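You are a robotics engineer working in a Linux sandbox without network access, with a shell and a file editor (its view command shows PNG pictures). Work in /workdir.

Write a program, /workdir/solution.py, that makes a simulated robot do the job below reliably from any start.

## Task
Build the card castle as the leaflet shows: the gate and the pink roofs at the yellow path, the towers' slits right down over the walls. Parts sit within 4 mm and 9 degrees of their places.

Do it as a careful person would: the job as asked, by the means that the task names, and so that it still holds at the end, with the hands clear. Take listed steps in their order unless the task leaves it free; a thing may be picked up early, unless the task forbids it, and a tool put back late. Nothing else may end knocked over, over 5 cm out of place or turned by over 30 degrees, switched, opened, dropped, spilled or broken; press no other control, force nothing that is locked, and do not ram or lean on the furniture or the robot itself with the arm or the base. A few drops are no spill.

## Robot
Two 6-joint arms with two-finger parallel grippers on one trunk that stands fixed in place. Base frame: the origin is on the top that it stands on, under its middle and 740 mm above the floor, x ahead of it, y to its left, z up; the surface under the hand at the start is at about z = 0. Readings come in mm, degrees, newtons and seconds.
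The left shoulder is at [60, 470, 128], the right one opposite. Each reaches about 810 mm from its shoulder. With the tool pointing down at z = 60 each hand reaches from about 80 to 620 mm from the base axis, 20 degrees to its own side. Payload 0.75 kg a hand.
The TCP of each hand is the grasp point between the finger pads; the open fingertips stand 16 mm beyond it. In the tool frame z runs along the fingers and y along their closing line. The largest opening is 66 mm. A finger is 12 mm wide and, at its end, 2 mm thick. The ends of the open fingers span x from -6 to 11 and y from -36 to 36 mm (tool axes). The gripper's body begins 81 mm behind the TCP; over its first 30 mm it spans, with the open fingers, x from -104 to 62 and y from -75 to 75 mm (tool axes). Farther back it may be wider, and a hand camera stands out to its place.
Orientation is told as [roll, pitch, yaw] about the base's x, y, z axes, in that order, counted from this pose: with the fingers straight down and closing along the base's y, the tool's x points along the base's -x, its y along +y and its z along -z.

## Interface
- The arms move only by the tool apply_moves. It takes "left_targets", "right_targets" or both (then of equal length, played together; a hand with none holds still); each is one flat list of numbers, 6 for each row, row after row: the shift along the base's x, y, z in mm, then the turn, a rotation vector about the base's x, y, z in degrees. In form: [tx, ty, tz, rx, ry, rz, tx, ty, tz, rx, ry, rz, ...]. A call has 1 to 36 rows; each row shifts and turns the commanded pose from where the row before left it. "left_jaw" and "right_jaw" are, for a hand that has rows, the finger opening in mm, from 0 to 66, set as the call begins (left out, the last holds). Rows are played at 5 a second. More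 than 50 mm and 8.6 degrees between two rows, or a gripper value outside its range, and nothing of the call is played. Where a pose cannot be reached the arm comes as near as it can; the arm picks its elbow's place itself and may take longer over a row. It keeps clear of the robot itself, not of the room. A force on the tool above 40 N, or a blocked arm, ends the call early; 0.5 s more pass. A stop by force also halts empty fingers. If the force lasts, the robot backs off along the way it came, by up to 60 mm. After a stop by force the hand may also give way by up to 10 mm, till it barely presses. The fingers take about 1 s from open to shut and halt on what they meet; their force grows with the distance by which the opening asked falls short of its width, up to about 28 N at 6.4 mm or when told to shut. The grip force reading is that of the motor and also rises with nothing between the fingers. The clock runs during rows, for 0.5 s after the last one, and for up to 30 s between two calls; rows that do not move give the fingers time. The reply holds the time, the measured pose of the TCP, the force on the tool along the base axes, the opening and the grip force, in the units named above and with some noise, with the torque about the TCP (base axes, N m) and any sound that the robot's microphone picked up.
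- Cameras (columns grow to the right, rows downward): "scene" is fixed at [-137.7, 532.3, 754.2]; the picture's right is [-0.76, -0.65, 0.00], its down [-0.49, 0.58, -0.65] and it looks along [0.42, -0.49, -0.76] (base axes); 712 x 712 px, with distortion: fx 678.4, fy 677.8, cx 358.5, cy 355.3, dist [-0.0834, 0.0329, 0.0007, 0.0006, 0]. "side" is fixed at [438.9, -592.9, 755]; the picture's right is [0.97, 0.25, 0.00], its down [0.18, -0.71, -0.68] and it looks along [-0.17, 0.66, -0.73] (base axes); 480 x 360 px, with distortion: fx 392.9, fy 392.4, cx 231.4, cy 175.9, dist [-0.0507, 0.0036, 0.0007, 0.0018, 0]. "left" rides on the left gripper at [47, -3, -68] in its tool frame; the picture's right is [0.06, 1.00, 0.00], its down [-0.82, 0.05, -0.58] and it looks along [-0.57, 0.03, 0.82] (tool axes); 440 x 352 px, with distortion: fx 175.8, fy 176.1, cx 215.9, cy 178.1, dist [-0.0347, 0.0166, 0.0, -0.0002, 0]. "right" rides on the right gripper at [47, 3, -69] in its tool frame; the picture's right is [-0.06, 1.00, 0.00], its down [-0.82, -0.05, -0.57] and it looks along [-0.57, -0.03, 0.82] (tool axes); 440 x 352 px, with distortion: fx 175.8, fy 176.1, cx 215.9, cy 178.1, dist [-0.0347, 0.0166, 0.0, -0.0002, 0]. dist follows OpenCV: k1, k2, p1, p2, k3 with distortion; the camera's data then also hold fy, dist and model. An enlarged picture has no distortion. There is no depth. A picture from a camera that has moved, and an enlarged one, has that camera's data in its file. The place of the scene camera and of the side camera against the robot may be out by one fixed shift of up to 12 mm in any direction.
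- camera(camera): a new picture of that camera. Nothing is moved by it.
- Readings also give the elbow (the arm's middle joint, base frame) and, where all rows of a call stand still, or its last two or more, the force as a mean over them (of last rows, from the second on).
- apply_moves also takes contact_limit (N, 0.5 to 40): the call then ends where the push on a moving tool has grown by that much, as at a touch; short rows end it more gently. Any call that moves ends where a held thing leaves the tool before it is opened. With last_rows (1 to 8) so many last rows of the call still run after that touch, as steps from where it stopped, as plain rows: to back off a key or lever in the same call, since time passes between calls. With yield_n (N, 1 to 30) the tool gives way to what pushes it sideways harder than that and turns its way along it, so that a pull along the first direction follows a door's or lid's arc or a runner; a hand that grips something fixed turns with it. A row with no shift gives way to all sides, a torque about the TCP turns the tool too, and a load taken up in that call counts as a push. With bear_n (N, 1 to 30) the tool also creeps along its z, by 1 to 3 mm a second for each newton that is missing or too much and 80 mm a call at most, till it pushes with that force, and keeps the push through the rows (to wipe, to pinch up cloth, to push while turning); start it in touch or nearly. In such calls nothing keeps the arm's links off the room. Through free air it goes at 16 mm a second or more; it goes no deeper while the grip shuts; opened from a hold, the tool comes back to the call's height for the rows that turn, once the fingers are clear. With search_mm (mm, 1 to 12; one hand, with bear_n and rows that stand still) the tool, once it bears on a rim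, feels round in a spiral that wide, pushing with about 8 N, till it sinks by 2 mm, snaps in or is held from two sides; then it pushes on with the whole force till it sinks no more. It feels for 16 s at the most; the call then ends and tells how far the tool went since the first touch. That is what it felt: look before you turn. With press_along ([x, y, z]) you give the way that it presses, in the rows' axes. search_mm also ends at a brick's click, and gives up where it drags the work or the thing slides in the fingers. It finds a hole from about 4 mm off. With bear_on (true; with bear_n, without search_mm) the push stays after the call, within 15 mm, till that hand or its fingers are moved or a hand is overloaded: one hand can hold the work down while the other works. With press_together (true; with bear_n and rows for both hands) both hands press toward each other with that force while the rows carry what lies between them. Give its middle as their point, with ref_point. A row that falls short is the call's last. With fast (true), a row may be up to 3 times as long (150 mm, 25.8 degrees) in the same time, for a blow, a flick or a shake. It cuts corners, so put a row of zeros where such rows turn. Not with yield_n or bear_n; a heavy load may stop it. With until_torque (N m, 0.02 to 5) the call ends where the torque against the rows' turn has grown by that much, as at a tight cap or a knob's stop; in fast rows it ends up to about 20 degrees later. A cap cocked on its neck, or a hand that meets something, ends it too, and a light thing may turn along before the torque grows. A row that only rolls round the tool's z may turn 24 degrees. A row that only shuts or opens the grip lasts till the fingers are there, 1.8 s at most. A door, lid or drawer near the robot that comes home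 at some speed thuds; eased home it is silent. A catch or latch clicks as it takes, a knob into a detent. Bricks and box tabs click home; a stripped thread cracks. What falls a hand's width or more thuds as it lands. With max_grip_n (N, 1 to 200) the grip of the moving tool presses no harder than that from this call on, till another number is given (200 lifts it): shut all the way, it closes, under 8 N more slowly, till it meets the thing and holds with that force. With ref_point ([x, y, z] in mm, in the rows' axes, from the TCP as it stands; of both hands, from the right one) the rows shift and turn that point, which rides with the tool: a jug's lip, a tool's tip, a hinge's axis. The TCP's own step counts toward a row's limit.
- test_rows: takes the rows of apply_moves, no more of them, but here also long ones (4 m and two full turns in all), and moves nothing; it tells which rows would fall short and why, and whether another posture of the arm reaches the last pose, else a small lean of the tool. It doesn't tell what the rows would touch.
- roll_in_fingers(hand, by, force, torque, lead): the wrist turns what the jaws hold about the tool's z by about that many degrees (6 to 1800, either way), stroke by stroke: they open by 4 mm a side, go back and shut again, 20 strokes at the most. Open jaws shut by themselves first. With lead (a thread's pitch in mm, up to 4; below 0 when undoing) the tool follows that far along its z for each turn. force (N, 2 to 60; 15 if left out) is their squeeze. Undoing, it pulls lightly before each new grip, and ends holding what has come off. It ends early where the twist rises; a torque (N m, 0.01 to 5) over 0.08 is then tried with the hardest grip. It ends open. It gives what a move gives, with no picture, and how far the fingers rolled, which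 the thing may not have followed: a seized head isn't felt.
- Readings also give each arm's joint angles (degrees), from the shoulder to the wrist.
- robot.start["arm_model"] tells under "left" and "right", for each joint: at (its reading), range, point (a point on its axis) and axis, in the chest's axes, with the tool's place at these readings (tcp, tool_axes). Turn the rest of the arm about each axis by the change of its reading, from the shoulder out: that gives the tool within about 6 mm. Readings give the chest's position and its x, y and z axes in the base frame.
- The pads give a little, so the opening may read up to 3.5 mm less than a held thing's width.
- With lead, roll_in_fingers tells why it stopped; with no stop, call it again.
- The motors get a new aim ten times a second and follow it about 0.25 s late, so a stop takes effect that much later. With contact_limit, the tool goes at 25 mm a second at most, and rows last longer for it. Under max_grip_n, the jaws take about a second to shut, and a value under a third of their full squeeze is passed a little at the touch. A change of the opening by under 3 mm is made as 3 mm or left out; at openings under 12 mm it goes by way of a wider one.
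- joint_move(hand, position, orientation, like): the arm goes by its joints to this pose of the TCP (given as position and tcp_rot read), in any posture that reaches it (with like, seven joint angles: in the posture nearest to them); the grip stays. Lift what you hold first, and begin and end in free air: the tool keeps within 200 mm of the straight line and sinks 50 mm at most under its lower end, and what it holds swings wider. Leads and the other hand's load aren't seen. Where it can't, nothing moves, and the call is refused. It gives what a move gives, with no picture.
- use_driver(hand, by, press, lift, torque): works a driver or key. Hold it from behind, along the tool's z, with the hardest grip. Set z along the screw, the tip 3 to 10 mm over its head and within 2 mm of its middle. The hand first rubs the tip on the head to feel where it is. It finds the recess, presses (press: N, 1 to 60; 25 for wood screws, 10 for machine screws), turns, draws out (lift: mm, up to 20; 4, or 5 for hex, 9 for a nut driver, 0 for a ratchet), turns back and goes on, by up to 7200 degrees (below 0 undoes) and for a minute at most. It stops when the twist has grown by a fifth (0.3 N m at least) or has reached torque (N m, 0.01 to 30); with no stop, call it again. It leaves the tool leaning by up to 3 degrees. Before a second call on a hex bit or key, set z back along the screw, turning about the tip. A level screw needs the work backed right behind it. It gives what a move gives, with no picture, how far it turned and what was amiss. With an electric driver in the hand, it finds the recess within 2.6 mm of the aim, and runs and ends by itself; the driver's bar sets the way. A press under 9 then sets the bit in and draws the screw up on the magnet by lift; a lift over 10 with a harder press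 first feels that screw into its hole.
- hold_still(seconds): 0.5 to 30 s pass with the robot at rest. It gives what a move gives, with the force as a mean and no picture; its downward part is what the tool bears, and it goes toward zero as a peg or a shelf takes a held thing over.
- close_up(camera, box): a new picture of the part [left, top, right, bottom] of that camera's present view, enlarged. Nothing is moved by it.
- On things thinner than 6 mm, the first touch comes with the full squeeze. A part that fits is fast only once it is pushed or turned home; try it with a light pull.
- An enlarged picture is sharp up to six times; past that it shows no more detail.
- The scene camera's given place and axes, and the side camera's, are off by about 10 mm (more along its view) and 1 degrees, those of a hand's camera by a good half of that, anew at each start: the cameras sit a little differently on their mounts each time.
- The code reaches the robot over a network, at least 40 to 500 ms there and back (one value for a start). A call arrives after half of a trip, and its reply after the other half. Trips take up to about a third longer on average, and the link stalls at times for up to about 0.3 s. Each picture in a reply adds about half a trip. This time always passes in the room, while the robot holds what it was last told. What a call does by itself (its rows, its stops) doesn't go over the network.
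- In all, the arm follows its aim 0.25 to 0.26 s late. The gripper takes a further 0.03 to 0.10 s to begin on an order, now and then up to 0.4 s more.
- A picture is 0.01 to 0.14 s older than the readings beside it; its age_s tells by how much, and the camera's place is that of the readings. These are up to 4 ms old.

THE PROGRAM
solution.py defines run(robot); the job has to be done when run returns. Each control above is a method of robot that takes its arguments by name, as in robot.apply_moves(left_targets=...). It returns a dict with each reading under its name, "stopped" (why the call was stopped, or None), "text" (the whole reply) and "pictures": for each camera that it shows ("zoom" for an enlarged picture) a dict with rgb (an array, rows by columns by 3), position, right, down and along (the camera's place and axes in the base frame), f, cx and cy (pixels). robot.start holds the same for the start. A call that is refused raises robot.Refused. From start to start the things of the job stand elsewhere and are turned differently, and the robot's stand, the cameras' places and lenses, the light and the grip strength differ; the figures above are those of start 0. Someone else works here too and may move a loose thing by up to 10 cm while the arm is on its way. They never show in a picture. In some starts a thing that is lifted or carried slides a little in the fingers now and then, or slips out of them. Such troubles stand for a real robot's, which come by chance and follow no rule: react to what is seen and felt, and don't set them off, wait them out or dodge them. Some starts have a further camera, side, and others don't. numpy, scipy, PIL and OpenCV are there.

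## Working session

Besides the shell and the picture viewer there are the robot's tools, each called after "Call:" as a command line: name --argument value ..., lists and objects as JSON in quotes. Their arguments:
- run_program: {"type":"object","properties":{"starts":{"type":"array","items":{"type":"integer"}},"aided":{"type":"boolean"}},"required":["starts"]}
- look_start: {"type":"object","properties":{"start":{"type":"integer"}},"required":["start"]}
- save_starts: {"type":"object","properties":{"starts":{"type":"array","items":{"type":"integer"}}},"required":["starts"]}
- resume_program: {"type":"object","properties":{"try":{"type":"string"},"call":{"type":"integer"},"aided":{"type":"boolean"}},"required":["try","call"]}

Start 0 reads:
time: 0.0
left_position: [313.2, 415.3, 336.5]
left_tcp_rot: [0.1, 0.7, -0.1]
left_force: [0.0, -0.2, -0.2]
left_moment: [0.02, 0.01, 0.0]
left_gripper_width: 65.9
left_grip_force: 0.1
left_joint angles: [12.1, -15.1, 0.0, 84.9, 0.1, 110.8, 12.0]
left_elbow: [40.0, 474.0, 433.1]
right_position: [288.7, -8.5, 211.7]
right_tcp_rot: [-0.8, 0.4, 0.1]
right_force: [0.0, -0.3, -0.8]
right_moment: [0.02, 0.03, 0.0]
right_gripper_width: 65.9
right_grip_force: 0.2
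right_joint angles: [63.6, 37.4, 0.0, 36.9, 0.1, 106.6, 63.5]
right_elbow: [161.9, -264.0, 330.0]
chest position: [0.1, 0.1, 128.0]
chest axes: [[1.0, -0.0002, 0.0], [0.0002, 1.0, 0.0], [0.0, 0.0, 1.0]]
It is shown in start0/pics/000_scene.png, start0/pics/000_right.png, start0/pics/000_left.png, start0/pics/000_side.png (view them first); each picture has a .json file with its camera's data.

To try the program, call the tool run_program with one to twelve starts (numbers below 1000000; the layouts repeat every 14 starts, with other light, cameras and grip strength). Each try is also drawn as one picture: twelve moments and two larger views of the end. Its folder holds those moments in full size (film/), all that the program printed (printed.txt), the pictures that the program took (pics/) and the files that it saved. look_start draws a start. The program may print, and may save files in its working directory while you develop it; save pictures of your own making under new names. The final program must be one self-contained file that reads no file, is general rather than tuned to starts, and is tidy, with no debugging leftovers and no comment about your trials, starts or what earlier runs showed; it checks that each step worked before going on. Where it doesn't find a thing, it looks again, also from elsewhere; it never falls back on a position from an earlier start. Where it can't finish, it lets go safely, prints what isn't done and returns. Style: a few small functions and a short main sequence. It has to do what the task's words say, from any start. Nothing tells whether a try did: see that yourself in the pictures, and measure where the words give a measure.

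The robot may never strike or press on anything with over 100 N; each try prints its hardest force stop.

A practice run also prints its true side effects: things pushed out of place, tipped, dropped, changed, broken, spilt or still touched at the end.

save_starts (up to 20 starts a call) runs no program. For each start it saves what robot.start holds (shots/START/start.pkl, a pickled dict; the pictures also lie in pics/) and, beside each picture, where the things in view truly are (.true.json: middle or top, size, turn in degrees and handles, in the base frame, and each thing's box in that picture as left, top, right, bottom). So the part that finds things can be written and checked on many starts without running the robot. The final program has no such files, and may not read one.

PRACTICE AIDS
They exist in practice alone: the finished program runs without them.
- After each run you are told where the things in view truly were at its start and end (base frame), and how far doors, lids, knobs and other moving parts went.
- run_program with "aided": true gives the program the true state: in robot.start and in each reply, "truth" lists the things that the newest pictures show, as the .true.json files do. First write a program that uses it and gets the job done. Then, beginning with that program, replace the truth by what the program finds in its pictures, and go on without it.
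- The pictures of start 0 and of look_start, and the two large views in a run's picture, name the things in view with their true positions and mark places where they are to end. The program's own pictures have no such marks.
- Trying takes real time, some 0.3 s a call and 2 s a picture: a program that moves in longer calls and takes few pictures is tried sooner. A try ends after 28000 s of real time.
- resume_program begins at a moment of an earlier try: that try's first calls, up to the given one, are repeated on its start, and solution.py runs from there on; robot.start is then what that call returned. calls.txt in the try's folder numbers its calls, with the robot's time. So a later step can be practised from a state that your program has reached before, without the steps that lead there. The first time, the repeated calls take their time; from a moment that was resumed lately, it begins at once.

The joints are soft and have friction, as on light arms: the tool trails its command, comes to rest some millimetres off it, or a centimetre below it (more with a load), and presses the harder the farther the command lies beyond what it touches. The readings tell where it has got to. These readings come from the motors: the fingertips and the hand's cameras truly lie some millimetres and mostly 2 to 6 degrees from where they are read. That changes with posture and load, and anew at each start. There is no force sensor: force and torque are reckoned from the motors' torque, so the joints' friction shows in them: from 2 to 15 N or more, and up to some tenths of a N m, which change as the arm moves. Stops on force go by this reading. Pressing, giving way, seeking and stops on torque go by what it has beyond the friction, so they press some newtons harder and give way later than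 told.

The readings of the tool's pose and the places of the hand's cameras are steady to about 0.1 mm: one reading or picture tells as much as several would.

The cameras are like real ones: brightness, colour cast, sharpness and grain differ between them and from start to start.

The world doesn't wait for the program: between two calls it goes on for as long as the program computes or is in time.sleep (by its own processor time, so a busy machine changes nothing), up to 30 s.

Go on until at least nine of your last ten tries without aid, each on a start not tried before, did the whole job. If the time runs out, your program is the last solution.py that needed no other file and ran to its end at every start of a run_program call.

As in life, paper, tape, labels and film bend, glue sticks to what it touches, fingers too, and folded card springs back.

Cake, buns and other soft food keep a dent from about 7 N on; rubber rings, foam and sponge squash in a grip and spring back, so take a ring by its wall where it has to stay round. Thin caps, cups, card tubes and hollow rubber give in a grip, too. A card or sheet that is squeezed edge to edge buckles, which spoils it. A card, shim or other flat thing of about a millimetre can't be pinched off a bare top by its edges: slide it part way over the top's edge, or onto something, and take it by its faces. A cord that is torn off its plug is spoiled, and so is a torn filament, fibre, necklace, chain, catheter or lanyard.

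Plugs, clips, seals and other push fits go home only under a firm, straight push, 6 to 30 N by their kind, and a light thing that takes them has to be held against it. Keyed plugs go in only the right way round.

```bash
cd /workdir; ls -laR . | head -50; cat start0/pics/*.json; nproc; free -g; python3 -c "import numpy, scipy, cv2, PIL; print(numpy.__version__, scipy.__version__, cv2.__version__, PIL.__version__)"; python3 --version
```

```text
.:
total 16
drwxr-xr-x  4 agent agent 4096 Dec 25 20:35 .
drwxr-xr-x 22 root  root  4096 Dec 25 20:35 ..
drwxr-xr-x  2 agent agent 4096 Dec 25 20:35 pics
drwxr-xr-x  3 agent agent 4096 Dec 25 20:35 start0

./pics:
total 8
drwxr-xr-x 2 agent agent 4096 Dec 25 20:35 .
drwxr-xr-x 4 agent agent 4096 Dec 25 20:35 ..

./start0:
total 12
drwxr-xr-x 3 agent agent 4096 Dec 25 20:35 .
drwxr-xr-x 4 agent agent 4096 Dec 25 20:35 ..
drwxr-xr-x 2 agent agent 4096 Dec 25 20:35 pics

./start0/pics:
total 1528
drwxr-xr-x 2 agent agent   4096 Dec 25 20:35 .
drwxr-xr-x 3 agent agent   4096 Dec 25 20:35 ..
-rw-r--r-- 1 agent agent    271 Jan  1  1970 000_left.json
-rw-r--r-- 1 agent agent 186892 Jan  1  1970 000_left.png
-rw-r--r-- 1 agent agent    272 Jan  1  1970 000_right.json
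-rw-r--r-- 1 agent agent 243450 Jan  1  1970 000_right.png
-rw-r--r-- 1 agent agent    275 Jan  1  1970 000_scene.json
-rw-r--r-- 1 agent agent 842796 Jan  1  1970 000_scene.png
-rw-r--r-- 1 agent agent    271 Jan  1  1970 000_side.json
-rw-r--r-- 1 agent agent 261132 Jan  1  1970 000_side.png
{"position": [267.9, 412.8, 406.0], "right": [-0.0593, 0.9982, 0.0024], "down": [0.8231, 0.0475, 0.5658], "along": [0.5647, 0.0356, -0.8246], "f": 175.8, "cx": 215.9, "cy": 178.1, "fy": 176.1, "dist": [-0.0347, 0.0166, 0.0, -0.0002, 0], "model": "radial", "age_s": 0.069}{"position": [241.2, -5.4, 280.8], "right": [0.0566, 0.9983, -0.0142], "down": [0.8213, -0.0384, 0.5692], "along": [0.5677, -0.0438, -0.8221], "f": 175.8, "cx": 215.9, "cy": 178.1, "fy": 176.1, "dist": [-0.0347, 0.0166, 0.0, -0.0002, 0], "model": "radial", "age_s": 0.091}{"position": [-137.7, 532.3, 754.2], "right": [-0.7619, -0.6476, 0.0], "down": [-0.4936, 0.5807, -0.6474], "along": [0.4193, -0.4933, -0.7621], "f": 678.4, "cx": 358.5, "cy": 355.3, "fy": 677.8, "dist": [-0.0834, 0.0329, 0.0007, 0.0006, 0], "model": "radial", "age_s": 0.089}{"position": [438.9, -592.9, 755.0], "right": [0.9689, 0.2476, 0.0], "down": [0.181, -0.7083, -0.6823], "along": [-0.1689, 0.6611, -0.731], "f": 392.9, "cx": 231.4, "cy": 175.9, "fy": 392.4, "dist": [-0.0507, 0.0036, 0.0007, 0.0018, 0], "model": "radial", "age_s": 0.096}2
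               total        used        free      shared  buff/cache   available
Mem:               3           0           3           0           0           3
Swap:              0           0           0
2.3.5 1.16.1 4.12.0 12.3.0
Python 3.13.15
```

View /workdir/start0/pics/000_scene.png

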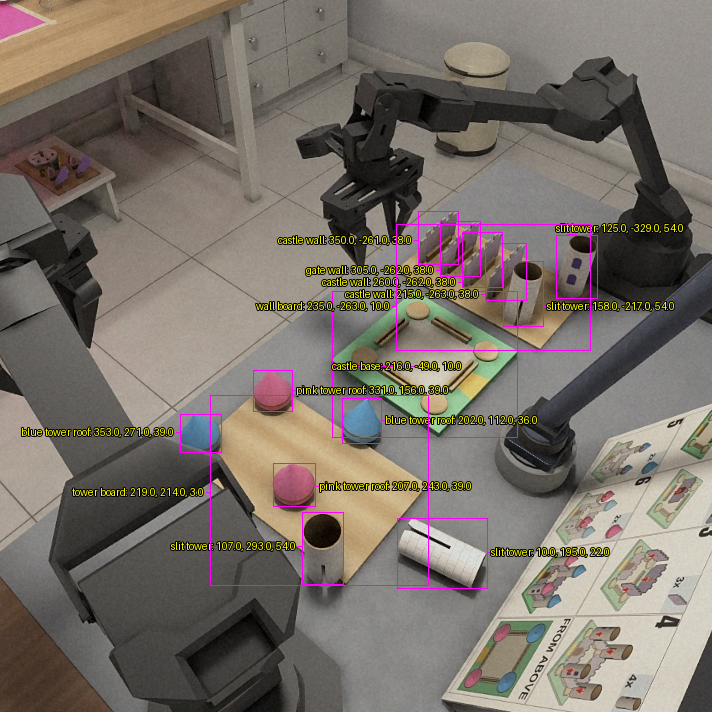

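View /workdir/start0/pics/000_right.png

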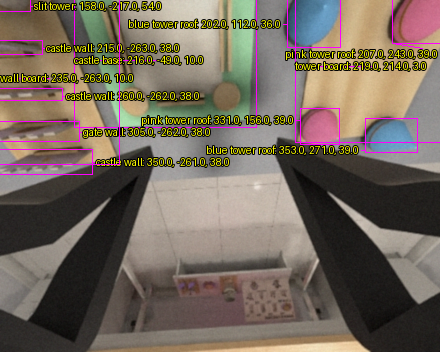

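View /workdir/start0/pics/000_left.png

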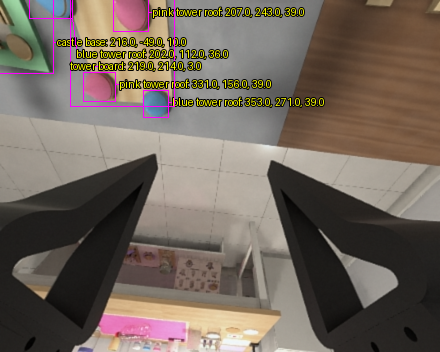

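View /workdir/start0/pics/000_side.png

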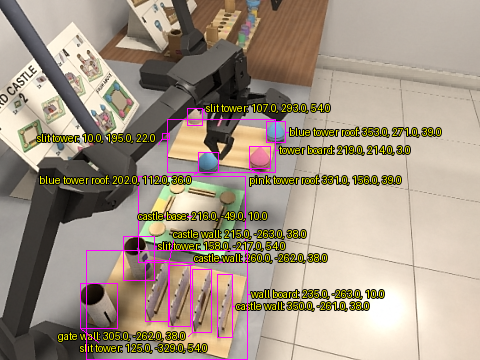

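Call:
save_starts --starts '[0,1,2,3,4,5,6,7,8,9,10,11,12,13]'

```text
shots/0: start.pkl, pics/000_scene.true.json, pics/000_right.true.json, pics/000_left.true.json, pics/000_side.true.json
shots/1: start.pkl, pics/000_scene.true.json, pics/000_right.true.json, pics/000_left.true.json, pics/000_side.true.json
shots/2: start.pkl, pics/000_scene.true.json, pics/000_right.true.json, pics/000_left.true.json, pics/000_side.true.json
shots/3: start.pkl, pics/000_scene.true.json, pics/000_right.true.json, pics/000_left.true.json, pics/000_side.true.json
shots/4: start.pkl, pics/000_scene.true.json, pics/000_right.true.json, pics/000_left.true.json, pics/000_side.true.json
shots/5: start.pkl, pics/000_scene.true.json, pics/000_right.true.json, pics/000_left.true.json, pics/000_side.true.json
shots/6: start.pkl, pics/000_scene.true.json, pics/000_right.true.json, pics/000_left.true.json, pics/000_side.true.json
shots/7: start.pkl, pics/000_scene.true.json, pics/000_right.true.json, pics/000_left.true.json, pics/000_side.true.json
shots/8: start.pkl, pics/000_scene.true.json, pics/000_right.true.json, pics/000_left.true.json, pics/000_side.true.json
shots/9: start.pkl, pics/000_scene.true.json, pics/000_right.true.json, pics/000_left.true.json, pics/000_side.true.json
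shots/10: start.pkl, pics/000_scene.true.json, pics/000_right.true.json, pics/000_left.true.json, pics/000_side.true.json
shots/11: start.pkl, pics/000_scene.true.json, pics/000_right.true.json, pics/000_left.true.json, pics/000_side.true.json
shots/12: start.pkl, pics/000_scene.true.json, pics/000_right.true.json, pics/000_left.true.json, pics/000_side.true.json
shots/13: start.pkl, pics/000_scene.true.json, pics/000_right.true.json, pics/000_left.true.json, pics/000_side.true.json
```

```bash
cd /workdir; ls shots/0 shots/0/pics; cat shots/0/pics/000_scene.true.json; echo; python3 -c "
import pickle
s=pickle.load(open('shots/0/start.pkl','rb'))
for k,v in s.items():
    if k=='pictures':
        for c,p in v.items(): print(c,{a:(b.shape if a=='rgb' else b) for a,b in p.items()})
    else: print(k,v)
"
```

```text
shots/0:
pics
start.pkl

shots/0/pics:
000_left.json
000_left.png
000_left.true.json
000_right.json
000_right.png
000_right.true.json
000_scene.json
000_scene.png
000_scene.true.json
000_side.json
000_side.png
000_side.true.json
{"time_s": 0.0, "things": [{"name": "castle base", "centre": [216.0, -49.0, 10.0], "size": [200.0, 200.0, 20.0], "yaw": -91.0, "tilt": 0, "foot_top_z": [0.0, 20.0], "box": [332, 291, 517, 437]}, {"name": "gate wall", "centre": [305.0, -262.0, 38.0], "size": [106.0, 3.0, 64.0], "yaw": 91.0, "tilt": 0, "foot_top_z": [6.0, 70.0], "box": [440, 221, 480, 276]}, {"name": "slit tower", "centre": [125.0, -329.0, 54.0], "size": [44.0, 44.0, 95.0], "yaw": -120.0, "tilt": 0, "foot_top_z": [6.0, 101.0], "box": [556, 235, 597, 298]}, {"name": "pink tower roof", "centre": [331.0, 156.0, 39.0], "size": [52.0, 52.0, 65.0], "yaw": -110.0, "tilt": 0, "foot_top_z": [6.0, 71.0], "box": [253, 370, 292, 411]}, {"name": "castle wall", "centre": [260.0, -262.0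, 38.0], "size": [106.0, 3.0, 64.0], "yaw": 91.0, "tilt": 0, "foot_top_z": [6.0, 70.0], "box": [462, 232, 502, 287]}, {"name": "slit tower", "centre": [158.0, -217.0, 54.0], "size": [44.0, 44.0, 95.0], "yaw": 116.0, "tilt": 0, "foot_top_z": [6.0, 101.0], "box": [503, 261, 543, 326]}, {"name": "pink tower roof", "centre": [207.0, 243.0, 39.0], "size": [52.0, 52.0, 65.0], "yaw": -67.0, "tilt": 0, "foot_top_z": [6.0, 71.0], "box": [273, 463, 315, 506]}, {"name": "castle wall", "centre": [215.0, -263.0, 38.0], "size": [106.0, 3.0, 64.0], "yaw": 91.0, "tilt": 0, "foot_top_z": [6.0, 70.0], "box": [485, 243, 526, 300]}, {"name": "slit tower", "centre": [10.0, 195.0, 22.0], "size": [44.0, 44.0, 95.0], "yaw": -78.0, "tilt": 90, "foot_top_z": [0.0, 44.0], "box": [397, 518, 487, 588]}, {"name": "blue tower roof", "centre": [353.0, 271.0, 39.0], "size": [52.0, 52.0, 65.0], "yaw": -75.0, "tilt": 0, "foot_top_z": [6.0, 71.0], "box": [180, 414, 221, 452]}, {"name": "castle wall", "centre": [350.0, -261.0, 38.0], "size": [106.0, 3.0, 64.0], "yaw": 91.0, "tilt": 0, "foot_top_z": [6.0, 70.0], "box": [418, 211, 458, 264]}, {"name": "slit tower", "centre": [107.0, 293.0, 54.0], "size": [44.0, 44.0, 95.0], "yaw": 130.0, "tilt": 0, "foot_top_z": [6.0, 101.0], "box": [302, 512, 343, 584]}, {"name": "blue tower roof", "centre": [202.0, 112.0, 36.0], "size": [52.0, 52.0, 65.0], "yaw": -134.0, "tilt": 13, "foot_top_z": [-5.0, 76.0], "box": [342, 398, 381, 443]}, {"name": "tower board", "centre": [219.0, 214.0, 3.0], "size": [170.0, 280.0, 6.0], "yaw": 92.0, "tilt": 0, "foot_top_z": [0.0, 6.0], "box": [210, 395, 428, 585]}, {"name": "wall board", "centre": [235.0, -263.0, 10.0], "size": [170.0, 280.0, 20.0], "yaw": 91.0, "tilt": 0, "foot_top_z": [0.0, 20.0], "box": [396, 224, 590, 350]}]}
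stopped None
text time: 0.0
left_position: [313.2, 415.3, 336.5]
left_tcp_rot: [0.1, 0.7, -0.1]
left_force: [0.0, -0.2, -0.2]
left_moment: [0.02, 0.01, 0.0]
left_gripper_width: 65.9
left_grip_force: 0.1
left_joint angles: [12.1, -15.1, 0.0, 84.9, 0.1, 110.8, 12.0]
left_elbow: [40.0, 474.0, 433.1]
right_position: [288.7, -8.5, 211.7]
right_tcp_rot: [-0.8, 0.4, 0.1]
right_force: [0.0, -0.3, -0.8]
right_moment: [0.02, 0.03, 0.0]
right_gripper_width: 65.9
right_grip_force: 0.2
right_joint angles: [63.6, 37.4, 0.0, 36.9, 0.1, 106.6, 63.5]
right_elbow: [161.9, -264.0, 330.0]
chest position: [0.1, 0.1, 128.0]
chest axes: [[1.0, -0.0002, 0.0], [0.0002, 1.0, 0.0], [0.0, 0.0, 1.0]]
time 0.0
left_position [313.2, 415.3, 336.5]
left_tcp_rot [0.1, 0.7, -0.1]
left_force [0.0, -0.2, -0.2]
left_moment [0.02, 0.01, 0.0]
left_gripper_width 65.9
left_grip_force 0.1
left_joint angles [12.1, -15.1, 0.0, 84.9, 0.1, 110.8, 12.0]
left_elbow [40.0, 474.0, 433.1]
right_position [288.7, -8.5, 211.7]
right_tcp_rot [-0.8, 0.4, 0.1]
right_force [0.0, -0.3, -0.8]
right_moment [0.02, 0.03, 0.0]
right_gripper_width 65.9
right_grip_force 0.2
right_joint angles [63.6, 37.4, 0.0, 36.9, 0.1, 106.6, 63.5]
right_elbow [161.9, -264.0, 330.0]
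chest position [0.1, 0.1, 128.0]
chest axes [[1.0, -0.0002, 0.0], [0.0002, 1.0, 0.0], [0.0, 0.0, 1.0]]
scene {'position': array([-137.7,  532.3,  754.2]), 'right': array([-0.7619, -0.6476,  0.    ]), 'down': array([-0.4936,  0.5807, -0.6474]), 'along': array([ 0.4193, -0.4933, -0.7621]), 'f': 678.4, 'cx': 358.5, 'cy': 355.3, 'fy': 677.8, 'dist': array([-0.0834,  0.0329,  0.0007,  0.0006,  0.    ]), 'model': 'radial', 'age_s': 0.089, 'rgb': (712, 712, 3)}
right {'position': array([241.2,  -5.4, 280.8]), 'right': array([ 0.0566,  0.9983, -0.0142]), 'down': array([ 0.8213, -0.0384,  0.5692]), 'along': array([ 0.5677, -0.0438, -0.8221]), 'f': 175.8, 'cx': 215.9, 'cy': 178.1, 'fy': 176.1, 'dist': array([-0.0347,  0.0166,  0.    , -0.0002,  0.    ]), 'model': 'radial', 'age_s': 0.091, 'rgb': (352, 440, 3)}
left {'position': array([267.9, 412.8, 406. ]), 'right': array([-0.0593,  0.9982,  0.0024]), 'down': array([0.8231, 0.0475, 0.5658]), 'along': array([ 0.5647,  0.0356, -0.8246]), 'f': 175.8, 'cx': 215.9, 'cy': 178.1, 'fy': 176.1, 'dist': array([-0.0347,  0.0166,  0.    , -0.0002,  0.    ]), 'model': 'radial', 'age_s': 0.069, 'rgb': (352, 440, 3)}
side {'position': array([ 438.9, -592.9,  755. ]), 'right': array([0.9689, 0.2476, 0.    ]), 'down': array([ 0.181 , -0.7083, -0.6823]), 'along': array([-0.1689,  0.6611, -0.731 ]), 'f': 392.9, 'cx': 231.4, 'cy': 175.9, 'fy': 392.4, 'dist': array([-0.0507,  0.0036,  0.0007,  0.0018,  0.    ]), 'model': 'radial', 'age_s': 0.096, 'rgb': (360, 480, 3)}
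arm_model {'left': {'at': [12.1, -15.07, 0.0, 84.94, 0.09, 110.83, 12.02], 'range': [[-175.0, 175.0], [-104.0, 70.0], [0.0, 0.0], [2.0, 178.0], [-175.0, 175.0], [-105.0, 126.0], [-175.0, 175.0]], 'point': [[60.0, 470.0, -48.0], [60.0, 470.0, 0.0], [60.0, 470.0, 0.0], [40.0, 474.3, 305.2], [223.6, 434.9, 374.0], [315.4, 415.2, 408.4], [314.1, 415.4, 303.7]], 'axis': [[0.0, 0.0, -1.0], [0.2096, 0.9778, 0.0], [0.0, 0.0, 0.0], [0.2096, 0.9778, 0.0], [-0.9181, 0.1968, -0.3442], [0.2101, 0.9777, -0.0014], [0.0122, -0.0012, 0.9999]], 'slides': [False, False, False, False, False, False, False], 'tcp': [313.0, 415.5, 208.7], 'tool_axes': [[-0.9999, 0.0012, 0.0114], [0.0012, 1.0, 0.0012], [-0.0114, 0.0012, -0.9999]]}, 'right': {'at': [63.63, 37.38, 0.0, 36.93, 0.06, 106.64, 63.46], 'range': [[-175.0, 175.0], [-104.0, 70.0], [0.0, 0.0], [2.0, 178.0], [-175.0, 175.0], [-105.0, 126.0], [-175.0, 175.0]], 'point': [[60.0, -470.0, -48.0], [60.0, -470.0, 0.0], [60.0, -470.0, 0.0], [161.9, -264.4, 202.3], [247.5, -91.9, 256.4], [290.2, -5.7, 283.4], [289.4, -7.2, 178.7]], 'axis': [[0.0, 0.0, 1.0], [-0.8959, 0.4442, 0.0], [0.0, 0.0, 0.0], [-0.8959, 0.4442, 0.0], [0.4277, 0.8625, 0.2704], [-0.896, 0.444, 0.0011], [-0.0083, -0.0144, -0.9999]], 'slides': [False, False, False, False, False, False, False], 'tcp': [288.6, -8.5, 83.7], 'tool_axes': [[-1.0, -0.0023, 0.0076], [-0.0024, 0.9999, -0.0144], [-0.0075, -0.0144, -0.9999]]}}
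```

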